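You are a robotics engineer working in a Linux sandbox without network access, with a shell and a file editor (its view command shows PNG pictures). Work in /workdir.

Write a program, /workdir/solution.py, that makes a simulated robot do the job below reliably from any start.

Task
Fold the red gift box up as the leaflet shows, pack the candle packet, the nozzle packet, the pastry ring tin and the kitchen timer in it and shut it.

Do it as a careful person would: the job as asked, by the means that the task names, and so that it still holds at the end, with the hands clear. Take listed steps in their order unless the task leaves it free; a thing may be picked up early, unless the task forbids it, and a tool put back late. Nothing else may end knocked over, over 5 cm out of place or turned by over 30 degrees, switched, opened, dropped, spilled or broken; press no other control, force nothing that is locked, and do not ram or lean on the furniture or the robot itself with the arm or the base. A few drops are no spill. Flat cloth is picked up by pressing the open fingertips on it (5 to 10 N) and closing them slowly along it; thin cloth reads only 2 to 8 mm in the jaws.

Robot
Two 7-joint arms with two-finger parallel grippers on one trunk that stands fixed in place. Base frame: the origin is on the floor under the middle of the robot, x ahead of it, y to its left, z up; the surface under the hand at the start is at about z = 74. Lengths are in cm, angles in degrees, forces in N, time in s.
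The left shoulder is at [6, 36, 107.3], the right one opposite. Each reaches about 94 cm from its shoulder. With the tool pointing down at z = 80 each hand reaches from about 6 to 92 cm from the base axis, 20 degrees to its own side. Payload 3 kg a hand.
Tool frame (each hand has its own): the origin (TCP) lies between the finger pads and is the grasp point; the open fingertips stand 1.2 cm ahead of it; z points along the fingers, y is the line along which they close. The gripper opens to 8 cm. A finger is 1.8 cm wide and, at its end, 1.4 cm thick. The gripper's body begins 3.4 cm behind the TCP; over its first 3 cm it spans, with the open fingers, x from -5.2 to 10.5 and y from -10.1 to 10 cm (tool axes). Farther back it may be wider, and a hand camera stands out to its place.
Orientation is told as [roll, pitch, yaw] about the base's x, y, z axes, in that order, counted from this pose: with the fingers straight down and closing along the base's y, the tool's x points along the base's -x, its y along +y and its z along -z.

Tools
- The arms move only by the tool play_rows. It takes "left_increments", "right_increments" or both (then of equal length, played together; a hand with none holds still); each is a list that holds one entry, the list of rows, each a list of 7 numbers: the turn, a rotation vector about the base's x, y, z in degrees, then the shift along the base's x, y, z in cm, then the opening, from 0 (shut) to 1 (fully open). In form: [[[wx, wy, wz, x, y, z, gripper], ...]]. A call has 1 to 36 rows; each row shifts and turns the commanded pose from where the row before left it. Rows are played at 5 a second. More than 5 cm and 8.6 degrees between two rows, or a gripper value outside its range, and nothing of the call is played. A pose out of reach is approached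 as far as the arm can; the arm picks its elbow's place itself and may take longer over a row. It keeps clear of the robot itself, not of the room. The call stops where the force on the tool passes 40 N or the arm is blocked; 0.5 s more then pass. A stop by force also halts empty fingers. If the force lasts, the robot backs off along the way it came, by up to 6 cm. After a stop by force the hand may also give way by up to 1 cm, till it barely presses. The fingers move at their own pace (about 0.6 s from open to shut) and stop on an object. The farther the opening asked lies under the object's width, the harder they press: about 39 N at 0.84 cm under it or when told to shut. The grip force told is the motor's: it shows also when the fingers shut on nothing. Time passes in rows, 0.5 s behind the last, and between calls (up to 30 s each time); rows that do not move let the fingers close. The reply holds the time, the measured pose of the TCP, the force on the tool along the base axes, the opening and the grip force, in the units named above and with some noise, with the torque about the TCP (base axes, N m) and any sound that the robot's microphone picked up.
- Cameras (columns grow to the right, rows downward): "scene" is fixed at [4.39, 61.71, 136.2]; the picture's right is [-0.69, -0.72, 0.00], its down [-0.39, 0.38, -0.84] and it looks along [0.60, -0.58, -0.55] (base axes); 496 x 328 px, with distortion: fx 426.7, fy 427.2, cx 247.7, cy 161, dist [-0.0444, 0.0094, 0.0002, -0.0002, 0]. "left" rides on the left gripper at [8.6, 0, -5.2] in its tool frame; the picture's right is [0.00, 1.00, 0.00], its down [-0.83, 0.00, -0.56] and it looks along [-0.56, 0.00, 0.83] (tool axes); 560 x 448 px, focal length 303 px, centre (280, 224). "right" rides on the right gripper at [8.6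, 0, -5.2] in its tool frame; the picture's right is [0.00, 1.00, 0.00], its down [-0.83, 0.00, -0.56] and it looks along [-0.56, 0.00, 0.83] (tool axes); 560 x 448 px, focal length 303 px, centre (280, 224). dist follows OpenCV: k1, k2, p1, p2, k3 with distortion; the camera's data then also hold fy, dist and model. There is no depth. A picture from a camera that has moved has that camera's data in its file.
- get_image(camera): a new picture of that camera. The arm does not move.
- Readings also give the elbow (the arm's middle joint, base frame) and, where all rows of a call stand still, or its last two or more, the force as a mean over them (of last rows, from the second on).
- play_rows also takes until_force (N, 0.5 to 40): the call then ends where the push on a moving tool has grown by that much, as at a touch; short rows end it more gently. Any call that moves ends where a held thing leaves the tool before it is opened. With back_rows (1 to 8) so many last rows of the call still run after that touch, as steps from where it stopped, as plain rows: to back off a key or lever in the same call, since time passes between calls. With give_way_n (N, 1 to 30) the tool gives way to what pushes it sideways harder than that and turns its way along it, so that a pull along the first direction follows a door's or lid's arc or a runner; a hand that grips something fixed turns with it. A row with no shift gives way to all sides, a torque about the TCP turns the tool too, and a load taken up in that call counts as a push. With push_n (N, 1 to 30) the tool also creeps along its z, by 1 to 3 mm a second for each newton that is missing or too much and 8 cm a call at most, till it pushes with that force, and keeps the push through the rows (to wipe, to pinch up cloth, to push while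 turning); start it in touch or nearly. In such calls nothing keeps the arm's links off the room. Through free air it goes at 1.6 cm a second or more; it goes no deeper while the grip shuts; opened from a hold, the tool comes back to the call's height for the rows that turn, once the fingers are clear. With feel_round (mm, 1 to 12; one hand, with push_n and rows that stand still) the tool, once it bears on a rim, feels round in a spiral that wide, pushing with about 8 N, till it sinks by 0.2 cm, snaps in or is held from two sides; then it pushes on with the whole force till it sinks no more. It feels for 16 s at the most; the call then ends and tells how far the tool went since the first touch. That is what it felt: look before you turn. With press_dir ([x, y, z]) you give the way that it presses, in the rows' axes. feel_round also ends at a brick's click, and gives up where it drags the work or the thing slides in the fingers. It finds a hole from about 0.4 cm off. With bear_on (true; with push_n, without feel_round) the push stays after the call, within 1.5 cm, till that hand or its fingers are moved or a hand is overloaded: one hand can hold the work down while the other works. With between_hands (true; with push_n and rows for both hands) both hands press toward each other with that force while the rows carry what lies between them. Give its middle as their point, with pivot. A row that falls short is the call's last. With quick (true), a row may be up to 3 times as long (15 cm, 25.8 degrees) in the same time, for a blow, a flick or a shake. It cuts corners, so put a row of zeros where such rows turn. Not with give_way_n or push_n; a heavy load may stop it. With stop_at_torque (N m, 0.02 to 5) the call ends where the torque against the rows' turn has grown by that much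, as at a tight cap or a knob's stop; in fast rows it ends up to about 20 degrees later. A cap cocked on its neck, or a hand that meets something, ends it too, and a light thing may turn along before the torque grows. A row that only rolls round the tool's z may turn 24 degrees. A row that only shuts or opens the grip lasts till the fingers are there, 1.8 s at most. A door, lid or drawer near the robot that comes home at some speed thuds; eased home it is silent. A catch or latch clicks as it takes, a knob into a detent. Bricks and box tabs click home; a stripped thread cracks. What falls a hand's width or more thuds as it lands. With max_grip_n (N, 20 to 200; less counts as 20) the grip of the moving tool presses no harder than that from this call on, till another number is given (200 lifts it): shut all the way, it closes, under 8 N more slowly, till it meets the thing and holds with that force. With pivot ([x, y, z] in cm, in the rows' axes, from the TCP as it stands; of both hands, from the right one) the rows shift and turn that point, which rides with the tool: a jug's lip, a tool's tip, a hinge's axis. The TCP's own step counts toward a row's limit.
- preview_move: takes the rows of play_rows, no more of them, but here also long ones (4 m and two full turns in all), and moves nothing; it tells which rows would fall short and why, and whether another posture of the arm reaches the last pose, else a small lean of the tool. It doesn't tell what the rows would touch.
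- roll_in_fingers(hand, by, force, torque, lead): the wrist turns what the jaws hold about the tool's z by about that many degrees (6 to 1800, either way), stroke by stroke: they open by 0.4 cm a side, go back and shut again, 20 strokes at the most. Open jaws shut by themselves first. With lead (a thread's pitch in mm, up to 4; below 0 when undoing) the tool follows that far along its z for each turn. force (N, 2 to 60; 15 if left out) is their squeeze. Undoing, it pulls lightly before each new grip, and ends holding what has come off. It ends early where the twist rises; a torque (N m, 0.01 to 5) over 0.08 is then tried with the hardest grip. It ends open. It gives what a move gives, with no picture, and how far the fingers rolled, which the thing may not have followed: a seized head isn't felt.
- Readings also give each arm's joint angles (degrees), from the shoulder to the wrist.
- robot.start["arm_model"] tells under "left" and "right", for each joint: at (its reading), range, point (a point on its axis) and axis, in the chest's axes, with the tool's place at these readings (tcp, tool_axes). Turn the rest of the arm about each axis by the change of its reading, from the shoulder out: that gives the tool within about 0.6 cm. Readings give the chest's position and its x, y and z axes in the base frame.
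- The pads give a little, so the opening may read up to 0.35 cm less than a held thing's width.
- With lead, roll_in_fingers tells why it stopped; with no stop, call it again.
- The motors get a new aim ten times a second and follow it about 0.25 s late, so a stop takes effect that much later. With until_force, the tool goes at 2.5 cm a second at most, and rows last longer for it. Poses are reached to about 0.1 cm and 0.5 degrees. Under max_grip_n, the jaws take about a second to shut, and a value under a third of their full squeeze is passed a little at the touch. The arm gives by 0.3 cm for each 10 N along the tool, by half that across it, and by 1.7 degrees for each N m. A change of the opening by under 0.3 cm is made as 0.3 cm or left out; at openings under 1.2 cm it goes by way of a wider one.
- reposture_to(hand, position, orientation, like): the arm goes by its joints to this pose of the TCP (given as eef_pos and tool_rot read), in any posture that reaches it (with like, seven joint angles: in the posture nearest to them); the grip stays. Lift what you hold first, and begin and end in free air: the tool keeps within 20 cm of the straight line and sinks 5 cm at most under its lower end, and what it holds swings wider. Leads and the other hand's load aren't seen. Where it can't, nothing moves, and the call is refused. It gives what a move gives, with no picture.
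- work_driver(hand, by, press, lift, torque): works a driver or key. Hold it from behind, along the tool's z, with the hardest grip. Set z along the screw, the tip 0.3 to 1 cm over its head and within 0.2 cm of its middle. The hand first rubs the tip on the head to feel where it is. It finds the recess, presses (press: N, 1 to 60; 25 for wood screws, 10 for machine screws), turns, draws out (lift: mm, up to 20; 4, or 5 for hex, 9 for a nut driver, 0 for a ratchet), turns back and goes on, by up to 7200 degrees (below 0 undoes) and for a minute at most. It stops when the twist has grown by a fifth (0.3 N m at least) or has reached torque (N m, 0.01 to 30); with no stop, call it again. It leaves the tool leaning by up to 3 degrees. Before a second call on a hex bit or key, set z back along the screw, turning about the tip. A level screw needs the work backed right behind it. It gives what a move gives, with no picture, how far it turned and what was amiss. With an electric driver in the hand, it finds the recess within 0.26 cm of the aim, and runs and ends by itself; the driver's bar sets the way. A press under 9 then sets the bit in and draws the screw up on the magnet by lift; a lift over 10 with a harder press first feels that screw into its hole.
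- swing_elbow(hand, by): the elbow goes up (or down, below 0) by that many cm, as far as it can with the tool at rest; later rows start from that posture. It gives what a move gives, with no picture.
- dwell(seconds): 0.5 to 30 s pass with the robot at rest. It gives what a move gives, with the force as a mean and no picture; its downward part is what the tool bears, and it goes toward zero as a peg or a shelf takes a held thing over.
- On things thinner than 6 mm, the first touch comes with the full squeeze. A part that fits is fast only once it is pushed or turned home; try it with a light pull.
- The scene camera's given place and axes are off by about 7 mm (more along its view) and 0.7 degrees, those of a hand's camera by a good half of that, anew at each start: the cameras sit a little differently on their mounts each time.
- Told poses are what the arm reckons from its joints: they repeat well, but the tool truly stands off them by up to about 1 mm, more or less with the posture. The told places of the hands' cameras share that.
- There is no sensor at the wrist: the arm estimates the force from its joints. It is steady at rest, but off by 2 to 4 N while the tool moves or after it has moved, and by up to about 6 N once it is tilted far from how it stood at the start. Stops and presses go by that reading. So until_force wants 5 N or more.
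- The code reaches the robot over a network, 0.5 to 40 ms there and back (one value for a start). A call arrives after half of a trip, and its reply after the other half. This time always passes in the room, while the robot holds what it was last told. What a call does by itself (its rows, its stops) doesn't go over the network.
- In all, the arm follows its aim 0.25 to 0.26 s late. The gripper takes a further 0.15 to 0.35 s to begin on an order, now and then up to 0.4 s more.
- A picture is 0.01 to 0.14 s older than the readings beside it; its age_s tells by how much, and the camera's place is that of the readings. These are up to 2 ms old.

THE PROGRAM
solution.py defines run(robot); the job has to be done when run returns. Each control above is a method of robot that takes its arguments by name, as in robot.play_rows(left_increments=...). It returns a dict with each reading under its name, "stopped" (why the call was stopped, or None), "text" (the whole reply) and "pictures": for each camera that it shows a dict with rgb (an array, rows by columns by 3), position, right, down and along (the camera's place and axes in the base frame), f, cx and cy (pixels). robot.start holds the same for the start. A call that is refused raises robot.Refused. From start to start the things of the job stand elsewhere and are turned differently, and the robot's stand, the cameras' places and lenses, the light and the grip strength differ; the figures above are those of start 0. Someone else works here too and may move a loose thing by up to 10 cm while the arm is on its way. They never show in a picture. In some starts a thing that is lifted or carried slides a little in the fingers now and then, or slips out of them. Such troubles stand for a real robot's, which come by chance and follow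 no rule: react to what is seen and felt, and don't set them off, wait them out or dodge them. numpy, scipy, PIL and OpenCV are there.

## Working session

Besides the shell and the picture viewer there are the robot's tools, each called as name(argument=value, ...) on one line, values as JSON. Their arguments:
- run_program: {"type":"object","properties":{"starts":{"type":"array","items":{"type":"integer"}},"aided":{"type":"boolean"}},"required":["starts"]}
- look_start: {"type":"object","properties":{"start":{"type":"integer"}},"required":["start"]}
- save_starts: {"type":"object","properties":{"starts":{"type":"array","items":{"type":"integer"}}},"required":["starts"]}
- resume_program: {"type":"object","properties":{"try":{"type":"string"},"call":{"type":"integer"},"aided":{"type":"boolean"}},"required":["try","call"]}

Start 0 reads:
clock: 0.0
left_eef_pos: [56.3, 39.19, 102.88]
left_tool_rot: [0.0, 0.0, 0.0]
left_ft_force: [0.0, 0.0, 0.0]
left_torque: [0.0, 0.0, 0.0]
left_grip_width: 7.99
left_gripper_force: 0.2
left_joint angles: [-3.0, -4.6, -0.6, 130.6, -0.1, 54.0, -3.6]
left_elbow: [11.6, 36.4, 139.51]
right_eef_pos: [67.68, -12.66, 101.93]
right_tool_rot: [0.0, 0.1, 0.0]
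right_ft_force: [0.0, 0.0, 0.0]
right_torque: [0.0, 0.0, 0.0]
right_grip_width: 7.99
right_gripper_force: 0.0
right_joint angles: [17.0, 21.9, 4.3, 96.4, -1.8, 61.8, 21.9]
right_elbow: [24.41, -29.69, 133.51]
chest position: [-0.01, 0.02, 107.31]
chest axes: [[1.0, 0.0, 0.0], [0.0, 1.0, 0.0], [0.0, 0.0, 1.0]]
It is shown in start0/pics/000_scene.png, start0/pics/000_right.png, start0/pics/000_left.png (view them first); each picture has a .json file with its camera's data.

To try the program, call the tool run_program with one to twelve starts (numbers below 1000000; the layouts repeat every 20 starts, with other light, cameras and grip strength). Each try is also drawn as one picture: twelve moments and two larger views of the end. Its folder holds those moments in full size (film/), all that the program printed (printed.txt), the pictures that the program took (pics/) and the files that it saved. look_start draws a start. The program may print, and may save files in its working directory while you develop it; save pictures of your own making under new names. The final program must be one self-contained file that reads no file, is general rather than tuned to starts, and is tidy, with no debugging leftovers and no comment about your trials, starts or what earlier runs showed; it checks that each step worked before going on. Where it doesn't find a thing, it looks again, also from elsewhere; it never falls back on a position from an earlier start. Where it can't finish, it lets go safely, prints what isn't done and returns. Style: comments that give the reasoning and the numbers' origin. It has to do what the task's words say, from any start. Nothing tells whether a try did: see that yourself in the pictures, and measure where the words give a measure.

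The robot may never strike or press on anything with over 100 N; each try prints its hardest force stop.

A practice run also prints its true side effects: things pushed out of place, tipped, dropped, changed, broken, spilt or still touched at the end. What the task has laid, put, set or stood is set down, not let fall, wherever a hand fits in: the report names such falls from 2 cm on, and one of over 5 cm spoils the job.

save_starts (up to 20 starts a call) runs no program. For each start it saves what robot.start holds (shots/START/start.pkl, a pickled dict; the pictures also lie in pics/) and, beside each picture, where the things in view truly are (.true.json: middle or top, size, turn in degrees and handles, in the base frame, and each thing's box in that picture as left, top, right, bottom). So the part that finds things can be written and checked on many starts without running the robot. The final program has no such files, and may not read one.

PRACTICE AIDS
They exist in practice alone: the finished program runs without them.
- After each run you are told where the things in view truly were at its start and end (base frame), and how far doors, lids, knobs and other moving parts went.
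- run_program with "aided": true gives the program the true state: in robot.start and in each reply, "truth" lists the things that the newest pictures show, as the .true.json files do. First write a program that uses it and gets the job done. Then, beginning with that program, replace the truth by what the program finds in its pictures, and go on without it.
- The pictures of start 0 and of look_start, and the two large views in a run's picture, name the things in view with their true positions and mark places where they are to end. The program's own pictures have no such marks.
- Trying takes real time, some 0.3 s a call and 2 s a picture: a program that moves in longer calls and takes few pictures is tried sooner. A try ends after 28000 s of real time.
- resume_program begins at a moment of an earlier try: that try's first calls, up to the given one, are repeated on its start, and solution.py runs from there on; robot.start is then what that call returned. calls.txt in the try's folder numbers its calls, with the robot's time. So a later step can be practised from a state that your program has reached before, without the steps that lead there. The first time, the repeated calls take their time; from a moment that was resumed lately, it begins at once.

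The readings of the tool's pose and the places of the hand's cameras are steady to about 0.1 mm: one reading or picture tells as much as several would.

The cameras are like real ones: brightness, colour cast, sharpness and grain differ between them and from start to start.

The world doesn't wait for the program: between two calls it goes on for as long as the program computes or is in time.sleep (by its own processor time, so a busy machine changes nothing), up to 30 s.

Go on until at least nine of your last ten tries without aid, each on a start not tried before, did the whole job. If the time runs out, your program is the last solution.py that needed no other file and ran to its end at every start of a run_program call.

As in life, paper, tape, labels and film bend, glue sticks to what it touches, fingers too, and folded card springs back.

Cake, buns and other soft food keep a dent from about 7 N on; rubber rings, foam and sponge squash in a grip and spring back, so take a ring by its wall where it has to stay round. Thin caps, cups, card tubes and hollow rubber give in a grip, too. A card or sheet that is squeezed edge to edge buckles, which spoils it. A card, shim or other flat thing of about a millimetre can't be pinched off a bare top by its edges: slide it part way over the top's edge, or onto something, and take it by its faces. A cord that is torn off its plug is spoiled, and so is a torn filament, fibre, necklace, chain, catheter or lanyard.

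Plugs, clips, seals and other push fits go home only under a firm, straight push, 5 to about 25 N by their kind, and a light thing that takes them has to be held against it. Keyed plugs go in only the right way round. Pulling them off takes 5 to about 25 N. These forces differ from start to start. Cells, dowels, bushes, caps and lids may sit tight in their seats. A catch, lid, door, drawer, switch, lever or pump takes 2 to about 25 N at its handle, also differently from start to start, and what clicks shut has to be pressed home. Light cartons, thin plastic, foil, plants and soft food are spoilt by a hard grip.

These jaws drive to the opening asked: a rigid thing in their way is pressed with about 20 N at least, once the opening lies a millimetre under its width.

```bash
cd /workdir; ls -laR . | head -50; cat start0/pics/*.json; nproc; free -g; python3 -c "import numpy, scipy, cv2, PIL; print(numpy.__version__, scipy.__version__, cv2.__version__, PIL.__version__)"
```

```text
.:
total 16
drwxr-xr-x  4 agent agent 4096 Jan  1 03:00 .
drwxr-xr-x 22 root  root  4096 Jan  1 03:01 ..
drwxr-xr-x  2 agent agent 4096 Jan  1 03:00 pics
drwxr-xr-x  3 agent agent 4096 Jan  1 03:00 start0

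./pics:
total 8
drwxr-xr-x 2 agent agent 4096 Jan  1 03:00 .
drwxr-xr-x 4 agent agent 4096 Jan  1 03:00 ..

./start0:
total 12
drwxr-xr-x 3 agent agent 4096 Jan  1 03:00 .
drwxr-xr-x 4 agent agent 4096 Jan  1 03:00 ..
drwxr-xr-x 2 agent agent 4096 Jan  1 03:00 pics

./start0/pics:
total 920
drwxr-xr-x 2 agent agent   4096 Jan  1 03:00 .
drwxr-xr-x 3 agent agent   4096 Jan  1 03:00 ..
-rw-r--r-- 1 agent agent    195 Jan  1  1970 000_left.json
-rw-r--r-- 1 agent agent 360547 Jan  1  1970 000_left.png
-rw-r--r-- 1 agent agent    195 Jan  1  1970 000_right.json
-rw-r--r-- 1 agent agent 307881 Jan  1  1970 000_right.png
-rw-r--r-- 1 agent agent    273 Jan  1  1970 000_scene.json
-rw-r--r-- 1 agent agent 245602 Jan  1  1970 000_scene.png
{"position": [47.64, 39.26, 108.08], "right": [-0.0001, 1.0, -0.0008], "down": [0.8275, 0.0005, 0.5616], "along": [0.5616, -0.0006, -0.8275], "f": 303.2, "cx": 280.0, "cy": 224.0, "age_s": 0.046}{"position": [59.04, -12.6, 107.18], "right": [-0.0002, 1.0, -0.0009], "down": [0.8284, 0.0007, 0.5602], "along": [0.5602, -0.0005, -0.8284], "f": 303.2, "cx": 280.0, "cy": 224.0, "age_s": 0.053}{"position": [4.39, 61.71, 136.2], "right": [-0.6948, -0.7192, 0.0], "down": [-0.3934, 0.3801, -0.8371], "along": [0.6021, -0.5817, -0.547], "f": 426.7, "cx": 247.7, "cy": 161.0, "fy": 427.2, "dist": [-0.0444, 0.0094, 0.0002, -0.0002, 0], "model": "radial", "age_s": 0.029}2
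               total        used        free      shared  buff/cache   available
Mem:               3           0           3           0           0           3
Swap:              0           0           0
2.3.5 1.16.1 4.12.0 12.3.0
```

View /workdir/start0/pics/000_scene.png

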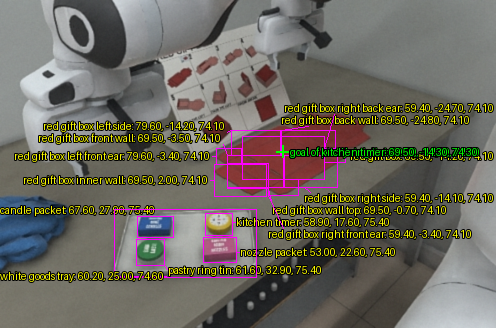

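View /workdir/start0/pics/000_right.png

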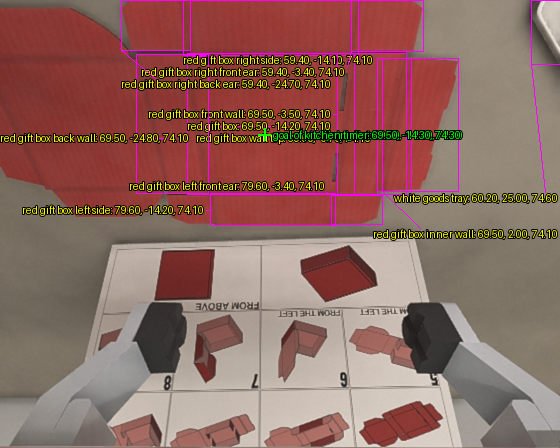

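View /workdir/start0/pics/000_left.png

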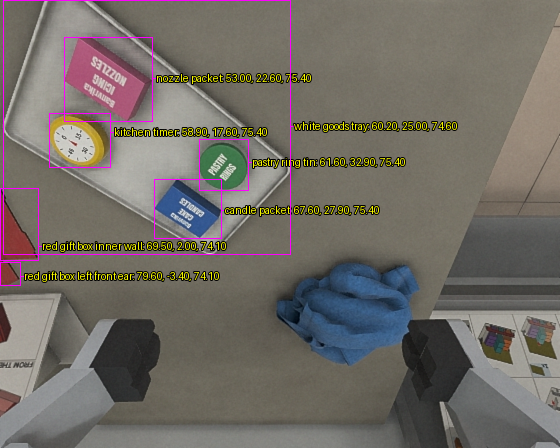

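save_starts(starts=[0,1,2,3,4,5,6,7,8,9,10,11,12,13,14,15,16,17,18,19])

```text
shots/0: start.pkl, pics/000_scene.true.json, pics/000_right.true.json, pics/000_left.true.json
shots/1: start.pkl, pics/000_scene.true.json, pics/000_right.true.json, pics/000_left.true.json
shots/2: start.pkl, pics/000_scene.true.json, pics/000_right.true.json, pics/000_left.true.json
shots/3: start.pkl, pics/000_scene.true.json, pics/000_right.true.json, pics/000_left.true.json
shots/4: start.pkl, pics/000_scene.true.json, pics/000_right.true.json, pics/000_left.true.json
shots/5: start.pkl, pics/000_scene.true.json, pics/000_right.true.json, pics/000_left.true.json
shots/6: start.pkl, pics/000_scene.true.json, pics/000_right.true.json, pics/000_left.true.json
shots/7: start.pkl, pics/000_scene.true.json, pics/000_right.true.json, pics/000_left.true.json
shots/8: start.pkl, pics/000_scene.true.json, pics/000_right.true.json, pics/000_left.true.json
shots/9: start.pkl, pics/000_scene.true.json, pics/000_right.true.json, pics/000_left.true.json
shots/10: start.pkl, pics/000_scene.true.json, pics/000_right.true.json, pics/000_left.true.json
shots/11: start.pkl, pics/000_scene.true.json, pics/000_right.true.json, pics/000_left.true.json
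shots/12: start.pkl, pics/000_scene.true.json, pics/000_right.true.json, pics/000_left.true.json
shots/13: start.pkl, pics/000_scene.true.json, pics/000_right.true.json, pics/000_left.true.json
shots/14: start.pkl, pics/000_scene.true.json, pics/000_right.true.json, pics/000_left.true.json
shots/15: start.pkl, pics/000_scene.true.json, pics/000_right.true.json, pics/000_left.true.json
shots/16: start.pkl, pics/000_scene.true.json, pics/000_right.true.json, pics/000_left.true.json
shots/17: start.pkl, pics/000_scene.true.json, pics/000_right.true.json, pics/000_left.true.json
shots/18: start.pkl, pics/000_scene.true.json, pics/000_right.true.json, pics/000_left.true.json
shots/19: start.pkl, pics/000_scene.true.json, pics/000_right.true.json, pics/000_left.true.json
```

```bash
cd /workdir; ls -la shots/0 shots/0/pics; for c in scene right left; do echo $c; python3 -c "
import json
d=json.load(open('shots/0/pics/000_$c.true.json'))
print(type(d))
for k in (d if isinstance(d,list) else d.items()): print(k)
"; done; python3 -c "
import pickle
s=pickle.load(open('shots/0/start.pkl','rb'))
for k,v in s.items():
    if k!='pictures': print(k, v)
    else:
        for c,p in v.items(): print(c, {a:(b if a!='rgb' else b.shape) for a,b in p.items()})
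"
```

```text
shots/0:
total 1964
drwxr-xr-x  3 agent agent    4096 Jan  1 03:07 .
drwxr-xr-x 22 agent agent    4096 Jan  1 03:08 ..
drwxr-xr-x  2 agent agent    4096 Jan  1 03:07 pics
-rw-r--r--  1 agent agent 1998057 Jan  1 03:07 start.pkl

shots/0/pics:
total 904
drwxr-xr-x 2 agent agent   4096 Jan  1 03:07 .
drwxr-xr-x 3 agent agent   4096 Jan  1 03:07 ..
-rw-r--r-- 1 agent agent    195 Jan  1  1970 000_left.json
-rw-r--r-- 1 agent agent 367247 Jan  1  1970 000_left.png
-rw-r--r-- 1 agent agent   2886 Jan  1  1970 000_left.true.json
-rw-r--r-- 1 agent agent    195 Jan  1  1970 000_right.json
-rw-r--r-- 1 agent agent 296431 Jan  1  1970 000_right.png
-rw-r--r-- 1 agent agent   2998 Jan  1  1970 000_right.true.json
-rw-r--r-- 1 agent agent    273 Jan  1  1970 000_scene.json
-rw-r--r-- 1 agent agent 223636 Jan  1  1970 000_scene.png
-rw-r--r-- 1 agent agent   3131 Jan  1  1970 000_scene.true.json
scene
<class 'dict'>
('time_s', 0.0)
('things', [{'name': 'red gift box', 'centre': [69.5, -14.2, 74.1], 'size': [15.3, 16.3, 0.3], 'yaw': 180.0, 'tilt': 0, 'foot_top_z': [74.0, 74.3], 'box': [242, 136, 324, 179]}, {'name': 'candle packet', 'centre': [67.6, 27.9, 75.4], 'size': [6.6, 4.2, 2.0], 'yaw': -132.0, 'tilt': 0, 'foot_top_z': [74.4, 76.4], 'box': [137, 216, 173, 237]}, {'name': 'red gift box inside', 'top': [69.5, -14.3, 74.3], 'size': [12.6, 12.6], 'yaw': 180.0}, {'name': 'nozzle packet', 'centre': [53.0, 22.6, 75.4], 'size': [6.2, 4.4, 2.1], 'yaw': -127.0, 'tilt': 0, 'foot_top_z': [74.4, 76.5], 'box': [203, 237, 236, 262]}, {'name': 'pastry ring tin', 'centre': [61.6, 32.9, 75.4], 'size': [5.3, 5.3, 2.1], 'yaw': 140.0, 'tilt': 0, 'foot_top_z': [74.4, 76.5], 'box': [136, 239, 164, 265]}, {'name': 'kitchen timer', 'centre': [58.9, 17.6, 75.4], 'size': [5.5, 5.5, 2.1],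 'yaw': 140.0, 'tilt': 0, 'foot_top_z': [74.4, 76.5], 'box': [205, 213, 232, 235]}, {'name': 'red gift box right side', 'centre': [59.4, -14.1, 74.1], 'moves': 'turns', 'axis': [0.0, 1.0, 0.0], 'pivot': [61.8, -14.1, 74.1], 'now': -0.0, 'shut_open': [90.0, 0.0], 'box': [284, 155, 337, 187]}, {'name': 'red gift box front wall', 'centre': [69.5, -3.5, 74.1], 'moves': 'turns', 'axis': [1.0, 0.0, 0.0], 'pivot': [69.5, -6.0, 74.1], 'now': -0.0, 'shut_open': [90.0, 0.0], 'box': [227, 155, 283, 187]}, {'name': 'red gift box left side', 'centre': [79.6, -14.2, 74.1], 'moves': 'turns', 'axis': [0.0, -1.0, 0.0], 'pivot': [77.1, -14.2, 74.1], 'now': -0.0, 'shut_open': [90.0, 0.0], 'box': [231, 130, 280, 155]}, {'name': 'red gift box wall top', 'centre': [69.5, -0.7, 74.1], 'moves': 'turns', 'axis': [1.0, 0.0, 0.0], 'pivot': [69.5, -1.1, 74.1], 'now': -0.0, 'shut_open': [90.0, 0.0], 'box': [227, 163, 268, 188]}, {'name': 'red gift box back wall', 'centre': [69.5, -24.8, 74.1], 'moves': 'turns', 'axis': [-1.0, 0.0, 0.0], 'pivot': [69.5, -22.3, 74.1], 'now': -0.0, 'shut_open': [90.0, 0.0], 'box': [281, 130, 335, 155]}, {'name': 'red gift box right front ear', 'centre': [59.4, -3.4, 74.1], 'handles': [[59.8, -1.1, 74.1]], 'moves': 'turns', 'axis': [1.0, 0.0, 0.0], 'pivot': [59.3, -6.3, 74.1], 'now': -0.0, 'shut_open': [90.0, 0.0], 'box': [268, 179, 298, 195]}, {'name': 'red gift box right back ear', 'centre': [59.4, -24.7, 74.1], 'handles': [[59.8, -26.8, 74.1]], 'moves': 'turns', 'axis': [-1.0, 0.0, 0.0], 'pivot': [59.3, -22.0, 74.1], 'now': 0.0, 'shut_open': [90.0, 0.0], 'box': [324, 148, 345, 162]}, {'name': 'red gift box inner wall', 'centre': [69.5, 2.0, 74.1], 'handles': [[69.5, 3.6, 74.1]], 'moves': 'turns', 'axis': [1.0, 0.0, 0.0], 'pivot': [69.5, -0.4, 74.1], 'now': 0.0, 'shut_open':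 [90.0, 0.0], 'box': [214, 164, 266, 196]}, {'name': 'red gift box left front ear', 'centre': [79.6, -3.4, 74.1], 'handles': [[78.6, -1.1, 74.1]], 'moves': 'turns', 'axis': [1.0, 0.0, 0.0], 'pivot': [79.7, -6.3, 74.1], 'now': -0.0, 'shut_open': [90.0, 0.0], 'box': [216, 148, 241, 164]}, {'name': 'white goods tray', 'centre': [60.2, 25.0, 74.6], 'size': [17.5, 27.0, 1.2], 'yaw': 140.0, 'tilt': 0, 'foot_top_z': [74.0, 75.2], 'box': [114, 209, 256, 277]}])
right
<class 'dict'>
('time_s', 0.0)
('things', [{'name': 'red gift box', 'centre': [69.5, -14.2, 74.1], 'size': [15.3, 16.3, 0.3], 'yaw': 180.0, 'tilt': 0, 'foot_top_z': [74.0, 74.3], 'box': [187, 53, 354, 194]}, {'name': 'candle packet', 'centre': [67.6, 27.9, 75.4], 'size': [6.6, 4.2, 2.0], 'yaw': -132.0, 'tilt': 0, 'foot_top_z': [74.4, 76.4]}, {'name': 'red gift box inside', 'top': [69.5, -14.3, 74.3], 'size': [12.6, 12.6], 'yaw': 180.0}, {'name': 'nozzle packet', 'centre': [53.0, 22.6, 75.4], 'size': [6.2, 4.4, 2.1], 'yaw': -127.0, 'tilt': 0, 'foot_top_z': [74.4, 76.5]}, {'name': 'pastry ring tin', 'centre': [61.6, 32.9, 75.4], 'size': [5.3, 5.3, 2.1], 'yaw': 140.0, 'tilt': 0, 'foot_top_z': [74.4, 76.5]}, {'name': 'kitchen timer', 'centre': [58.9, 17.6, 75.4], 'size': [5.5, 5.5, 2.1], 'yaw': 140.0, 'tilt': 0, 'foot_top_z': [74.4, 76.5]}, {'name': 'red gift box right side', 'centre': [59.4, -14.1, 74.1], 'moves': 'turns', 'axis': [0.0, 1.0, 0.0], 'pivot': [61.8, -14.1, 74.1], 'now': -0.0, 'shut_open': [90.0, 0.0], 'box': [183, 0, 358, 55]}, {'name': 'red gift box front wall', 'centre': [69.5, -3.5, 74.1], 'moves': 'turns', 'axis': [1.0, 0.0, 0.0], 'pivot': [69.5, -6.0, 74.1], 'now': -0.0, 'shut_open': [90.0, 0.0], 'box': [337, 53, 406, 194]}, {'name': 'red gift box left side', 'centre': [79.6, -14.2, 74.1], 'moves': 'turns',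 'axis': [0.0, -1.0, 0.0], 'pivot': [77.1, -14.2, 74.1], 'now': -0.0, 'shut_open': [90.0, 0.0], 'box': [210, 193, 335, 225]}, {'name': 'red gift box wall top', 'centre': [69.5, -0.7, 74.1], 'moves': 'turns', 'axis': [1.0, 0.0, 0.0], 'pivot': [69.5, -1.1, 74.1], 'now': -0.0, 'shut_open': [90.0, 0.0], 'box': [377, 58, 411, 191]}, {'name': 'red gift box back wall', 'centre': [69.5, -24.8, 74.1], 'moves': 'turns', 'axis': [-1.0, 0.0, 0.0], 'pivot': [69.5, -22.3, 74.1], 'now': -0.0, 'shut_open': [90.0, 0.0], 'box': [136, 54, 208, 193]}, {'name': 'red gift box right front ear', 'centre': [59.4, -3.4, 74.1], 'handles': [[59.8, -1.1, 74.1]], 'moves': 'turns', 'axis': [1.0, 0.0, 0.0], 'pivot': [59.3, -6.3, 74.1], 'now': -0.0, 'shut_open': [90.0, 0.0], 'box': [351, 0, 423, 51]}, {'name': 'red gift box right back ear', 'centre': [59.4, -24.7, 74.1], 'handles': [[59.8, -26.8, 74.1]], 'moves': 'turns', 'axis': [-1.0, 0.0, 0.0], 'pivot': [59.3, -22.0, 74.1], 'now': 0.0, 'shut_open': [90.0, 0.0], 'box': [121, 0, 190, 50]}, {'name': 'red gift box inner wall', 'centre': [69.5, 2.0, 74.1], 'handles': [[69.5, 3.6, 74.1]], 'moves': 'turns', 'axis': [1.0, 0.0, 0.0], 'pivot': [69.5, -0.4, 74.1], 'now': 0.0, 'shut_open': [90.0, 0.0], 'box': [382, 58, 458, 191]}, {'name': 'red gift box left front ear', 'centre': [79.6, -3.4, 74.1], 'handles': [[78.6, -1.1, 74.1]], 'moves': 'turns', 'axis': [1.0, 0.0, 0.0], 'pivot': [79.7, -6.3, 74.1], 'now': -0.0, 'shut_open': [90.0, 0.0], 'box': [331, 195, 382, 224]}, {'name': 'white goods tray', 'centre': [60.2, 25.0, 74.6], 'size': [17.5, 27.0, 1.2], 'yaw': 140.0, 'tilt': 0, 'foot_top_z': [74.0, 75.2], 'box': [531, 0, 560, 64]}])
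left
<class 'dict'>
('time_s', 0.0)
('things', [{'name': 'red gift box', 'centre': [69.5, -14.2, 74.1], 'size': [15.3, 16.3, 0.3], 'yaw': 180.0, 'tilt': 0, 'foot_top_z': [74.0, 74.3]}, {'name': 'candle packet', 'centre': [67.6, 27.9, 75.4], 'size': [6.6, 4.2, 2.0], 'yaw': -132.0, 'tilt': 0, 'foot_top_z': [74.4, 76.4], 'box': [154, 179, 221, 238]}, {'name': 'red gift box inside', 'top': [69.5, -14.3, 74.3], 'size': [12.6, 12.6], 'yaw': 180.0}, {'name': 'nozzle packet', 'centre': [53.0, 22.6, 75.4], 'size': [6.2, 4.4, 2.1], 'yaw': -127.0, 'tilt': 0, 'foot_top_z': [74.4, 76.5], 'box': [64, 37, 152, 121]}, {'name': 'pastry ring tin', 'centre': [61.6, 32.9, 75.4], 'size': [5.3, 5.3, 2.1], 'yaw': 140.0, 'tilt': 0, 'foot_top_z': [74.4, 76.5], 'box': [199, 139, 248, 190]}, {'name': 'kitchen timer', 'centre': [58.9, 17.6, 75.4], 'size': [5.5, 5.5, 2.1], 'yaw': 140.0, 'tilt': 0, 'foot_top_z': [74.4, 76.5], 'box': [49, 113, 110, 167]}, {'name': 'red gift box right side', 'centre': [59.4, -14.1, 74.1], 'moves': 'turns', 'axis': [0.0, 1.0, 0.0], 'pivot': [61.8, -14.1, 74.1], 'now': -0.0, 'shut_open': [90.0, 0.0]}, {'name': 'red gift box front wall', 'centre': [69.5, -3.5, 74.1], 'moves': 'turns', 'axis': [1.0, 0.0, 0.0], 'pivot': [69.5, -6.0, 74.1], 'now': -0.0, 'shut_open': [90.0, 0.0]}, {'name': 'red gift box left side', 'centre': [79.6, -14.2, 74.1], 'moves': 'turns', 'axis': [0.0, -1.0, 0.0], 'pivot': [77.1, -14.2, 74.1], 'now': -0.0, 'shut_open': [90.0, 0.0]}, {'name': 'red gift box wall top', 'centre': [69.5, -0.7, 74.1], 'moves': 'turns', 'axis': [1.0, 0.0, 0.0], 'pivot': [69.5, -1.1, 74.1], 'now': -0.0, 'shut_open': [90.0, 0.0]}, {'name': 'red gift box back wall', 'centre': [69.5, -24.8, 74.1], 'moves': 'turns', 'axis': [-1.0, 0.0, 0.0], 'pivot': [69.5, -22.3, 74.1], 'now': -0.0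, 'shut_open': [90.0, 0.0]}, {'name': 'red gift box right front ear', 'centre': [59.4, -3.4, 74.1], 'handles': [[59.8, -1.1, 74.1]], 'moves': 'turns', 'axis': [1.0, 0.0, 0.0], 'pivot': [59.3, -6.3, 74.1], 'now': -0.0, 'shut_open': [90.0, 0.0]}, {'name': 'red gift box right back ear', 'centre': [59.4, -24.7, 74.1], 'handles': [[59.8, -26.8, 74.1]], 'moves': 'turns', 'axis': [-1.0, 0.0, 0.0], 'pivot': [59.3, -22.0, 74.1], 'now': 0.0, 'shut_open': [90.0, 0.0]}, {'name': 'red gift box inner wall', 'centre': [69.5, 2.0, 74.1], 'handles': [[69.5, 3.6, 74.1]], 'moves': 'turns', 'axis': [1.0, 0.0, 0.0], 'pivot': [69.5, -0.4, 74.1], 'now': 0.0, 'shut_open': [90.0, 0.0], 'box': [0, 188, 38, 260]}, {'name': 'red gift box left front ear', 'centre': [79.6, -3.4, 74.1], 'handles': [[78.6, -1.1, 74.1]], 'moves': 'turns', 'axis': [1.0, 0.0, 0.0], 'pivot': [79.7, -6.3, 74.1], 'now': -0.0, 'shut_open': [90.0, 0.0], 'box': [0, 262, 20, 285]}, {'name': 'white goods tray', 'centre': [60.2, 25.0, 74.6], 'size': [17.5, 27.0, 1.2], 'yaw': 140.0, 'tilt': 0, 'foot_top_z': [74.0, 75.2], 'box': [3, 0, 290, 254]}])
stopped None
text clock: 0.0
left_eef_pos: [56.3, 39.19, 102.88]
left_tool_rot: [0.0, 0.0, 0.0]
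left_ft_force: [0.0, 0.0, 0.0]
left_torque: [0.0, 0.0, 0.0]
left_grip_width: 7.99
left_gripper_force: 0.2
left_joint angles: [-3.0, -4.6, -0.6, 130.6, -0.1, 54.0, -3.6]
left_elbow: [11.6, 36.4, 139.51]
right_eef_pos: [67.68, -12.66, 101.93]
right_tool_rot: [0.0, 0.1, 0.0]
right_ft_force: [0.0, 0.0, 0.0]
right_torque: [0.0, 0.0, 0.0]
right_grip_width: 7.99
right_gripper_force: 0.0
right_joint angles: [17.0, 21.9, 4.3, 96.4, -1.8, 61.8, 21.9]
right_elbow: [24.41, -29.69, 133.51]
chest position: [-0.01, 0.02, 107.31]
chest axes: [[1.0, 0.0, 0.0], [0.0, 1.0, 0.0], [0.0, 0.0, 1.0]]
clock 0.0
left_eef_pos [56.3, 39.19, 102.88]
left_tool_rot [0.0, 0.0, 0.0]
left_ft_force [0.0, 0.0, 0.0]
left_torque [0.0, 0.0, 0.0]
left_grip_width 7.99
left_gripper_force 0.2
left_joint angles [-3.0, -4.6, -0.6, 130.6, -0.1, 54.0, -3.6]
left_elbow [11.6, 36.4, 139.51]
right_eef_pos [67.68, -12.66, 101.93]
right_tool_rot [0.0, 0.1, 0.0]
right_ft_force [0.0, 0.0, 0.0]
right_torque [0.0, 0.0, 0.0]
right_grip_width 7.99
right_gripper_force 0.0
right_joint angles [17.0, 21.9, 4.3, 96.4, -1.8, 61.8, 21.9]
right_elbow [24.41, -29.69, 133.51]
chest position [-0.01, 0.02, 107.31]
chest axes [[1.0, 0.0, 0.0], [0.0, 1.0, 0.0], [0.0, 0.0, 1.0]]
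scene {'position': array([  4.39,  61.71, 136.2 ]), 'right': array([-0.6948, -0.7192,  0.    ]), 'down': array([-0.3934,  0.3801, -0.8371]), 'along': array([ 0.6021, -0.5817, -0.547 ]), 'f': 426.7, 'cx': 247.7, 'cy': 161.0, 'fy': 427.2, 'dist': array([-0.0444,  0.0094,  0.0002, -0.0002,  0.    ]), 'model': 'radial', 'age_s': 0.029, 'rgb': (328, 496, 3)}
right {'position': array([ 59.04, -12.6 , 107.18]), 'right': array([-2.e-04,  1.e+00, -9.e-04]), 'down': array([8.284e-01, 7.000e-04, 5.602e-01]), 'along': array([ 5.602e-01, -5.000e-04, -8.284e-01]), 'f': 303.2, 'cx': 280.0, 'cy': 224.0, 'age_s': 0.053, 'rgb': (448, 560, 3)}
left {'position': array([ 47.64,  39.26, 108.08]), 'right': array([-1.e-04,  1.e+00, -8.e-04]), 'down': array([8.275e-01, 5.000e-04, 5.616e-01]), 'along': array([ 5.616e-01, -6.000e-04, -8.275e-01]), 'f': 303.2, 'cx': 280.0, 'cy': 224.0, 'age_s': 0.046, 'rgb': (448, 560, 3)}
arm_model {'left': {'at': [-3.01, -4.65, -0.62, 130.64, -0.06, 53.98, -3.61], 'range': [[-164.0, 164.0], [-99.0, 99.0], [-164.0, 164.0], [6.0, 174.0], [-164.0, 164.0], [-33.0, 179.0], [-209.0, 119.0]], 'point': [[6.0, 36.0, 0.0], [6.0, 36.0, 0.0], [3.44, 35.87, 31.5], [11.65, 36.39, 32.16], [47.5, 38.65, 16.27], [47.5, 38.65, 16.27], [56.28, 39.2, 5.58]], 'axis': [[0.0, 0.0, -1.0], [-0.0525, 0.9986, 0.0], [0.0809, 0.0043, -0.9967], [-0.0633, 0.998, -0.0009], [-0.8075, -0.0507, 0.5877], [-0.0627, 0.998, 0.0], [-0.0004, 0.0, 1.0]], 'slides': [False, False, False, False, False, False, False], 'tcp': [56.29, 39.2, -4.42], 'tool_axes': [[-1.0, 0.0002, -0.0004], [0.0002, 1.0, 0.0], [0.0004, 0.0, -1.0]]}, 'right': {'at': [17.02, 21.94, 4.27, 96.35, -1.79, 61.83, 21.85], 'range': [[-164.0, 164.0], [-99.0, 99.0], [-164.0, 164.0], [6.0, 174.0], [-164.0, 164.0], [-33.0, 179.0], [-209.0, 119.0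]], 'point': [[6.0, -36.0, 0.0], [6.0, -36.0, 0.0], [17.29, -32.54, 29.31], [24.41, -29.72, 26.24], [59.53, -15.92, 15.34], [59.53, -15.92, 15.34], [67.69, -12.65, 4.63]], 'axis': [[0.0, 0.0, 1.0], [-0.2928, 0.9562, 0.0], [0.3573, 0.1094, 0.9275], [-0.3581, 0.9333, 0.0279], [0.8178, 0.3279, -0.473], [-0.372, 0.9282, 0.0003], [-0.001, -0.0001, -1.0]], 'slides': [False, False, False, False, False, False, False], 'tcp': [67.68, -12.65, -5.37], 'tool_axes': [[-1.0, 0.0003, 0.001], [0.0003, 1.0, -0.0001], [-0.001, -0.0001, -1.0]]}}
```

```bash
cd /workdir; mkdir -p v; python3 -c "
import cv2, numpy as np
for c in ['scene','right','left']:
  for part in range(2):
    ims=[cv2.imread(f'shots/{i}/pics/000_{c}.png') for i in range(part*10,part*10+10)]
    for i,im in enumerate(ims): cv2.putText(im,str(i+part*10),(5,25),0,0.9,(0,255,255),2)
    ims+= [np.zeros_like(ims[0])]*2
    cv2.imwrite(f'v/all_{c}{part}.png',np.vstack([np.hstack(ims[r*4:r*4+4]) for r in range(3)]))
im=cv2.imread('shots/0/pics/000_scene.png'); cv2.imwrite('v/a.png',cv2.resize(im,None,fx=3,fy=3,interpolation=cv2.INTER_CUBIC))
im=cv2.imread('shots/0/pics/000_right.png'); cv2.imwrite('v/b.png',cv2.resize(im[::-1,::-1],None,fx=2.5,fy=2.5,interpolation=cv2.INTER_CUBIC))
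"
python3 - <<'E'
import json,pickle
for i in range(20):
    d=json.load(open(f'/workdir/shots/{i}/pics/000_scene.true.json'))['things']
    s=pickle.load(open(f'/workdir/shots/{i}/start.pkl','rb'))
    print(i, s['left_eef_pos'], s['right_eef_pos'], s['left_tool_rot'], s['right_tool_rot'], s['pictures']['scene']['position'], s['chest position'])
    for t in d:
        if 'size' in t: print('    ',t['name'],t.get('centre',t.get('top')),t['size'],t['yaw'])
E
```

```text
0 [56.3, 39.19, 102.88] [67.68, -12.66, 101.93] [0.0, 0.0, 0.0] [0.0, 0.1, 0.0] [  4.39  61.71 136.2 ] [-0.01, 0.02, 107.31]
     red gift box [69.5, -14.2, 74.1] [15.3, 16.3, 0.3] 180.0
     candle packet [67.6, 27.9, 75.4] [6.6, 4.2, 2.0] -132.0
     red gift box inside [69.5, -14.3, 74.3] [12.6, 12.6] 180.0
     nozzle packet [53.0, 22.6, 75.4] [6.2, 4.4, 2.1] -127.0
     pastry ring tin [61.6, 32.9, 75.4] [5.3, 5.3, 2.1] 140.0
     kitchen timer [58.9, 17.6, 75.4] [5.5, 5.5, 2.1] 140.0
     white goods tray [60.2, 25.0, 74.6] [17.5, 27.0, 1.2] 140.0
1 [61.76, 25.38, 107.33] [58.9, -18.03, 107.14] [0.1, 0.2, 0.0] [0.0, 0.0, 0.1] [ 15.83 -79.35 142.73] [0.0, 0.0, 107.3]
     red gift box [47.3, -21.1, 74.1] [15.3, 16.3, 0.3] -179.0
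     candle packet [69.7, 9.6, 75.4] [6.6, 4.2, 2.0] -170.0
     red gift box inside [47.3, -21.3, 74.3] [12.6, 12.6] -179.0
     nozzle packet [54.9, 14.4, 75.4] [6.2, 4.4, 2.1] -165.0
     pastry ring tin [68.1, 17.2, 75.4] [5.3, 5.3, 2.1] 102.0
     kitchen timer [56.5, 6.7, 75.4] [5.5, 5.5, 2.1] 102.0
     red gift box leaflet [76.4, -24.2, 87.3] [42.0, 19.3, 26.5] -79.0
     white goods tray [62.1, 11.8, 74.6] [17.5, 27.0, 1.2] 102.0
2 [47.46, 34.72, 107.73] [50.08, -16.26, 97.23] [0.0, 0.0, 0.1] [0.0, 0.1, 0.1] [ 11.56 -61.99 140.83] [0.0, 0.01, 107.3]
     red gift box [60.6, -11.2, 74.1] [15.3, 16.3, 0.3] 165.0
     candle packet [59.9, 25.1, 75.4] [6.6, 4.2, 2.0] -13.0
     red gift box inside [60.6, -11.4, 74.3] [12.6, 12.6] 165.0
     nozzle packet [71.7, 14.8, 75.4] [6.2, 4.4, 2.1] -8.0
     pastry ring tin [58.4, 17.4, 75.4] [5.3, 5.3, 2.1] -101.0
     kitchen timer [73.2, 22.5, 75.4] [5.5, 5.5, 2.1] -101.0
3 [59.54, 14.42, 107.38] [59.73, -29.37, 103.43] [0.0, 0.0, 0.1] [0.0, 0.0, 0.0] [ 16.12  45.44 124.81] [0.0, 0.0, 107.29]
     red gift box [58.9, -26.4, 74.1] [15.3, 16.3, 0.3] 152.0
     candle packet [69.2, 0.8, 75.4] [6.6, 4.2, 2.0] 179.0
     red gift box inside [58.8, -26.6, 74.3] [12.6, 12.6] 152.0
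     nozzle packet [55.6, 8.3, 75.4] [6.2, 4.4, 2.1] -176.0
     pastry ring tin [69.1, 8.6, 75.4] [5.3, 5.3, 2.1] 91.0
     kitchen timer [55.7, 0.5, 75.4] [5.5, 5.5, 2.1] 91.0
4 [50.52, 26.69, 99.49] [50.24, -14.38, 98.6] [0.0, 0.0, 0.0] [0.0, 0.0, 0.0] [ 24.23 -71.6  146.27] [-0.02, 0.01, 107.33]
     red gift box [47.5, -12.7, 74.1] [15.3, 16.3, 0.3] 168.0
     candle packet [47.8, 28.7, 75.4] [6.6, 4.2, 2.0] -88.0
     red gift box inside [47.5, -12.9, 74.3] [12.6, 12.6] 168.0
     nozzle packet [41.1, 14.6, 75.4] [6.2, 4.4, 2.1] -83.0
     pastry ring tin [40.1, 28.1, 75.4] [5.3, 5.3, 2.1] -176.0
     kitchen timer [48.9, 15.2, 75.4] [5.5, 5.5, 2.1] -176.0
     white goods tray [44.6, 21.4, 74.6] [17.5, 27.0, 1.2] -176.0
5 [54.31, 25.39, 101.36] [56.85, -27.38, 101.13] [0.0, 0.0, 0.1] [-0.1, 0.0, 0.2] [ 28.02   8.24 173.02] [0.01, 0.01, 107.29]
     red gift box [53.0, -16.0, 74.1] [15.3, 16.3, 0.3] -165.0
     candle packet [72.7, 13.4, 75.4] [6.6, 4.2, 2.0] 179.0
     red gift box inside [53.0, -16.2, 74.3] [12.6, 12.6] -165.0
     nozzle packet [59.0, 20.9, 75.4] [6.2, 4.4, 2.1] -176.0
     pastry ring tin [72.5, 21.2, 75.4] [5.3, 5.3, 2.1] 91.0
     kitchen timer [59.2, 13.1, 75.4] [5.5, 5.5, 2.1] 91.0
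     white goods tray [65.6, 17.0, 74.6] [17.5, 27.0, 1.2] 91.0
6 [51.57, 19.42, 103.36] [60.03, -23.47, 99.59] [0.0, 0.1, 0.0] [0.0, -0.1, 0.0] [-13.26 -78.52 170.18] [0.0, -0.01, 107.31]
     red gift box [57.9, -25.4, 74.1] [15.3, 16.3, 0.3] 156.0
     candle packet [77.2, 4.0, 75.4] [6.6, 4.2, 2.0] 170.0
     red gift box inside [57.8, -25.6, 74.3] [12.6, 12.6] 156.0
     nozzle packet [64.9, 13.5, 75.4] [6.2, 4.4, 2.1] 175.0
     pastry ring tin [78.3, 11.8, 75.4] [5.3, 5.3, 2.1] 82.0
     kitchen timer [63.9, 5.8, 75.4] [5.5, 5.5, 2.1] 82.0
7 [49.59, 25.83, 102.15] [51.89, -18.44, 102.53] [0.0, 0.0, 0.1] [0.1, 0.0, -0.1] [  3.79 -68.75 144.29] [0.0, 0.01, 107.31]
     red gift box [51.3, -19.2, 74.1] [15.3, 16.3, 0.3] 151.0
     candle packet [45.0, 22.4, 75.4] [6.6, 4.2, 2.0] 62.0
     red gift box inside [51.2, -19.4, 74.3] [12.6, 12.6] 151.0
     nozzle packet [57.9, 31.2, 75.4] [6.2, 4.4, 2.1] 67.0
     pastry ring tin [52.1, 19.0, 75.4] [5.3, 5.3, 2.1] -26.0
     kitchen timer [50.9, 34.5, 75.4] [5.5, 5.5, 2.1] -26.0
     white goods tray [51.5, 27.0, 74.6] [17.5, 27.0, 1.2] -26.0
8 [59.07, 31.86, 97.69] [53.67, -18.24, 103.29] [0.0, 0.0, 0.1] [0.0, 0.0, 0.1] [ -0.38 -68.02 155.21] [-0.01, -0.0, 107.3]
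     red gift box [50.4, -20.4, 74.1] [15.3, 16.3, 0.3] -152.0
     candle packet [40.9, 17.0, 75.4] [6.6, 4.2, 2.0] -2.0
     red gift box inside [50.5, -20.6, 74.3] [12.6, 12.6] -152.0
     nozzle packet [54.4, 9.3, 75.4] [6.2, 4.4, 2.1] 3.0
     pastry ring tin [40.9, 9.2, 75.4] [5.3, 5.3, 2.1] -90.0
     kitchen timer [54.4, 17.1, 75.4] [5.5, 5.5, 2.1] -90.0
     white goods tray [47.9, 13.2, 74.6] [17.5, 27.0, 1.2] -90.0
     red gift box leaflet [79.4, -13.8, 87.3] [42.0, 19.3, 26.5] -83.0
9 [51.41, 21.94, 98.03] [50.09, -21.03, 105.31] [0.0, 0.0, 0.1] [0.0, 0.0, 0.1] [  9.71 -78.46 136.42] [-0.0, 0.01, 107.3]
     red gift box [51.3, -20.3, 74.1] [15.3, 16.3, 0.3] 175.0
     candle packet [52.9, 28.6, 75.4] [6.6, 4.2, 2.0] -85.0
     red gift box inside [51.3, -20.5, 74.3] [12.6, 12.6] 175.0
     nozzle packet [46.8, 14.3, 75.4] [6.2, 4.4, 2.1] -80.0
     pastry ring tin [45.2, 27.7, 75.4] [5.3, 5.3, 2.1] -173.0
     kitchen timer [54.5, 15.2, 75.4] [5.5, 5.5, 2.1] -173.0
     white goods tray [50.0, 21.2, 74.6] [17.5, 27.0, 1.2] -173.0
10 [62.44, 19.56, 105.32] [62.08, -30.47, 98.32] [0.0, 0.0, 0.0] [0.0, 0.0, 0.0] [ 14.25  54.3  114.66] [-0.01, 0.01, 107.3]
     red gift box [58.5, -26.3, 74.1] [15.3, 16.3, 0.3] -170.0
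     candle packet [52.3, 11.2, 75.4] [6.6, 4.2, 2.0] 10.0
     red gift box inside [58.5, -26.5, 74.3] [12.6, 12.6] -170.0
     nozzle packet [67.2, 6.5, 75.4] [6.2, 4.4, 2.1] 15.0
     pastry ring tin [54.0, 3.6, 75.4] [5.3, 5.3, 2.1] -78.0
     kitchen timer [65.5, 14.1, 75.4] [5.5, 5.5, 2.1] -78.0
11 [48.18, 5.72, 102.11] [52.66, -36.67, 102.37] [0.0, 0.0, 0.1] [0.0, 0.0, 0.0] [  8.56   9.73 165.63] [0.01, -0.0, 107.3]
     red gift box [55.1, -35.5, 74.1] [15.3, 16.3, 0.3] -169.0
     candle packet [45.0, -3.0, 75.4] [6.6, 4.2, 2.0] 68.0
     red gift box inside [55.2, -35.7, 74.3] [12.6, 12.6] -169.0
     nozzle packet [56.9, 7.0, 75.4] [6.2, 4.4, 2.1] 73.0
     pastry ring tin [52.3, -5.7, 75.4] [5.3, 5.3, 2.1] -20.0
     kitchen timer [49.6, 9.7, 75.4] [5.5, 5.5, 2.1] -20.0
     white goods tray [50.9, 2.2, 74.6] [17.5, 27.0, 1.2] -20.0
12 [56.4, 17.78, 97.39] [56.48, -37.67, 104.53] [0.0, 0.0, 0.1] [0.0, 0.0, 0.0] [ 17.3   17.33 161.6 ] [-0.0, -0.01, 107.29]
     red gift box [58.6, -24.3, 74.1] [15.3, 16.3, 0.3] 144.0
     candle packet [63.6, 2.7, 75.4] [6.6, 4.2, 2.0] 159.0
     red gift box inside [58.5, -24.4, 74.3] [12.6, 12.6] 144.0
     nozzle packet [53.3, 14.5, 75.4] [6.2, 4.4, 2.1] 164.0
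     pastry ring tin [66.1, 10.1, 75.4] [5.3, 5.3, 2.1] 71.0
     kitchen timer [50.8, 7.1, 75.4] [5.5, 5.5, 2.1] 71.0
     white goods tray [58.2, 8.6, 74.6] [17.5, 27.0, 1.2] 71.0
13 [57.78, 18.12, 105.99] [46.4, -21.99, 102.47] [0.0, 0.0, 0.0] [0.0, 0.0, 0.1] [ 23.63 -86.81 144.32] [0.01, 0.0, 107.29]
     red gift box [57.9, -27.3, 74.1] [15.3, 16.3, 0.3] -149.0
     candle packet [58.3, 8.1, 75.4] [6.6, 4.2, 2.0] -21.0
     red gift box inside [58.0, -27.4, 74.3] [12.6, 12.6] -149.0
     nozzle packet [68.5, -3.7, 75.4] [6.2, 4.4, 2.1] -16.0
     pastry ring tin [55.7, 0.8, 75.4] [5.3, 5.3, 2.1] -109.0
     kitchen timer [71.0, 3.7, 75.4] [5.5, 5.5, 2.1] -109.0
     white goods tray [63.6, 2.2, 74.6] [17.5, 27.0, 1.2] -109.0
14 [49.23, 19.46, 106.1] [58.4, -31.63, 104.24] [0.1, -0.2, -0.1] [0.0, 0.1, 0.0] [  9.36  21.85 164.69] [-0.01, 0.0, 107.3]
     red gift box [49.8, -23.8, 74.1] [15.3, 16.3, 0.3] -158.0
     candle packet [56.8, 3.4, 75.4] [6.6, 4.2, 2.0] 169.0
     red gift box inside [49.8, -24.0, 74.3] [12.6, 12.6] -158.0
     nozzle packet [44.7, 13.3, 75.4] [6.2, 4.4, 2.1] 174.0
     pastry ring tin [58.0, 11.1, 75.4] [5.3, 5.3, 2.1] 81.0
     kitchen timer [43.4, 5.6, 75.4] [5.5, 5.5, 2.1] 81.0
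     red gift box leaflet [81.0, -18.8, 87.3] [42.0, 19.3, 26.5] -79.0
     white goods tray [50.5, 8.3, 74.6] [17.5, 27.0, 1.2] 81.0
15 [50.42, 44.66, 106.68] [40.54, -6.43, 106.99] [0.0, 0.0, 0.0] [0.0, 0.0, 0.0] [ 19.85 -67.58 151.72] [-0.01, 0.02, 107.29]
     red gift box [52.4, -11.1, 74.1] [15.3, 16.3, 0.3] -179.0
     candle packet [58.5, 37.6, 75.4] [6.6, 4.2, 2.0] -113.0
     red gift box inside [52.4, -11.2, 74.3] [12.6, 12.6] -179.0
     nozzle packet [46.5, 27.7, 75.4] [6.2, 4.4, 2.1] -108.0
     pastry ring tin [51.2, 40.3, 75.4] [5.3, 5.3, 2.1] 159.0
     kitchen timer [53.8, 24.9, 75.4] [5.5, 5.5, 2.1] 159.0
     white goods tray [52.5, 32.4, 74.6] [17.5, 27.0, 1.2] 159.0
16 [46.65, 26.54, 108.21] [61.57, -24.0, 102.45] [0.0, 0.0, 0.0] [0.0, 0.0, 0.1] [ 21.28 -76.28 188.76] [0.01, 0.0, 107.3]
     red gift box [61.2, -16.7, 74.1] [15.3, 16.3, 0.3] -179.0
     candle packet [72.6, 13.1, 75.4] [6.6, 4.2, 2.0] -178.0
     red gift box inside [61.2, -16.9, 74.3] [12.6, 12.6] -179.0
     nozzle packet [58.6, 20.0, 75.4] [6.2, 4.4, 2.1] -173.0
     pastry ring tin [72.1, 20.9, 75.4] [5.3, 5.3, 2.1] 94.0
     kitchen timer [59.1, 12.2, 75.4] [5.5, 5.5, 2.1] 94.0
     red gift box leaflet [90.4, -26.7, 87.3] [42.0, 19.3, 26.5] -86.0
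17 [53.17, 8.86, 100.48] [53.48, -36.63, 99.29] [0.0, 0.0, 0.0] [0.0, -0.1, 0.1] [  4.67 -78.58 142.61] [0.0, -0.0, 107.31]
     red gift box [52.0, -30.2, 74.1] [15.3, 16.3, 0.3] 166.0
     candle packet [50.9, 6.9, 75.4] [6.6, 4.2, 2.0] -2.0
     red gift box inside [52.0, -30.4, 74.3] [12.6, 12.6] 166.0
     nozzle packet [64.4, -0.9, 75.4] [6.2, 4.4, 2.1] 3.0
     pastry ring tin [50.9, -0.9, 75.4] [5.3, 5.3, 2.1] -90.0
     kitchen timer [64.4, 6.9, 75.4] [5.5, 5.5, 2.1] -90.0
     white goods tray [57.9, 3.1, 74.6] [17.5, 27.0, 1.2] -90.0
18 [51.93, 26.2, 103.12] [50.11, -14.43, 99.49] [0.0, 0.0, 0.0] [0.0, -0.1, 0.0] [ 32.92  72.09 110.5 ] [-0.01, 0.0, 107.31]
     red gift box [43.2, -17.0, 74.1] [15.3, 16.3, 0.3] 180.0
     candle packet [42.2, 15.9, 75.4] [6.6, 4.2, 2.0] 1.0
     red gift box inside [43.2, -17.1, 74.3] [12.6, 12.6] 180.0
     nozzle packet [56.1, 8.9, 75.4] [6.2, 4.4, 2.1] 6.0
     pastry ring tin [42.6, 8.1, 75.4] [5.3, 5.3, 2.1] -87.0
     kitchen timer [55.6, 16.7, 75.4] [5.5, 5.5, 2.1] -87.0
     red gift box leaflet [77.0, -9.8, 87.3] [42.0, 19.3, 26.5] -95.0
19 [50.23, 31.65, 107.08] [66.24, -17.32, 99.37] [0.0, 0.0, 0.0] [0.0, 0.0, 0.0] [ 23.54 -70.78 161.09] [0.01, -0.0, 107.3]
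     red gift box [53.6, -20.8, 74.1] [15.3, 16.3, 0.3] -160.0
     candle packet [48.5, 9.7, 75.4] [6.6, 4.2, 2.0] 93.0
     red gift box inside [53.6, -21.0, 74.3] [12.6, 12.6] -160.0
     nozzle packet [55.2, 23.8, 75.4] [6.2, 4.4, 2.1] 98.0
     pastry ring tin [56.2, 10.3, 75.4] [5.3, 5.3, 2.1] 5.0
     kitchen timer [47.4, 23.1, 75.4] [5.5, 5.5, 2.1] 5.0
     red gift box leaflet [84.8, -21.6, 87.3] [42.0, 19.3, 26.5] -85.0
```

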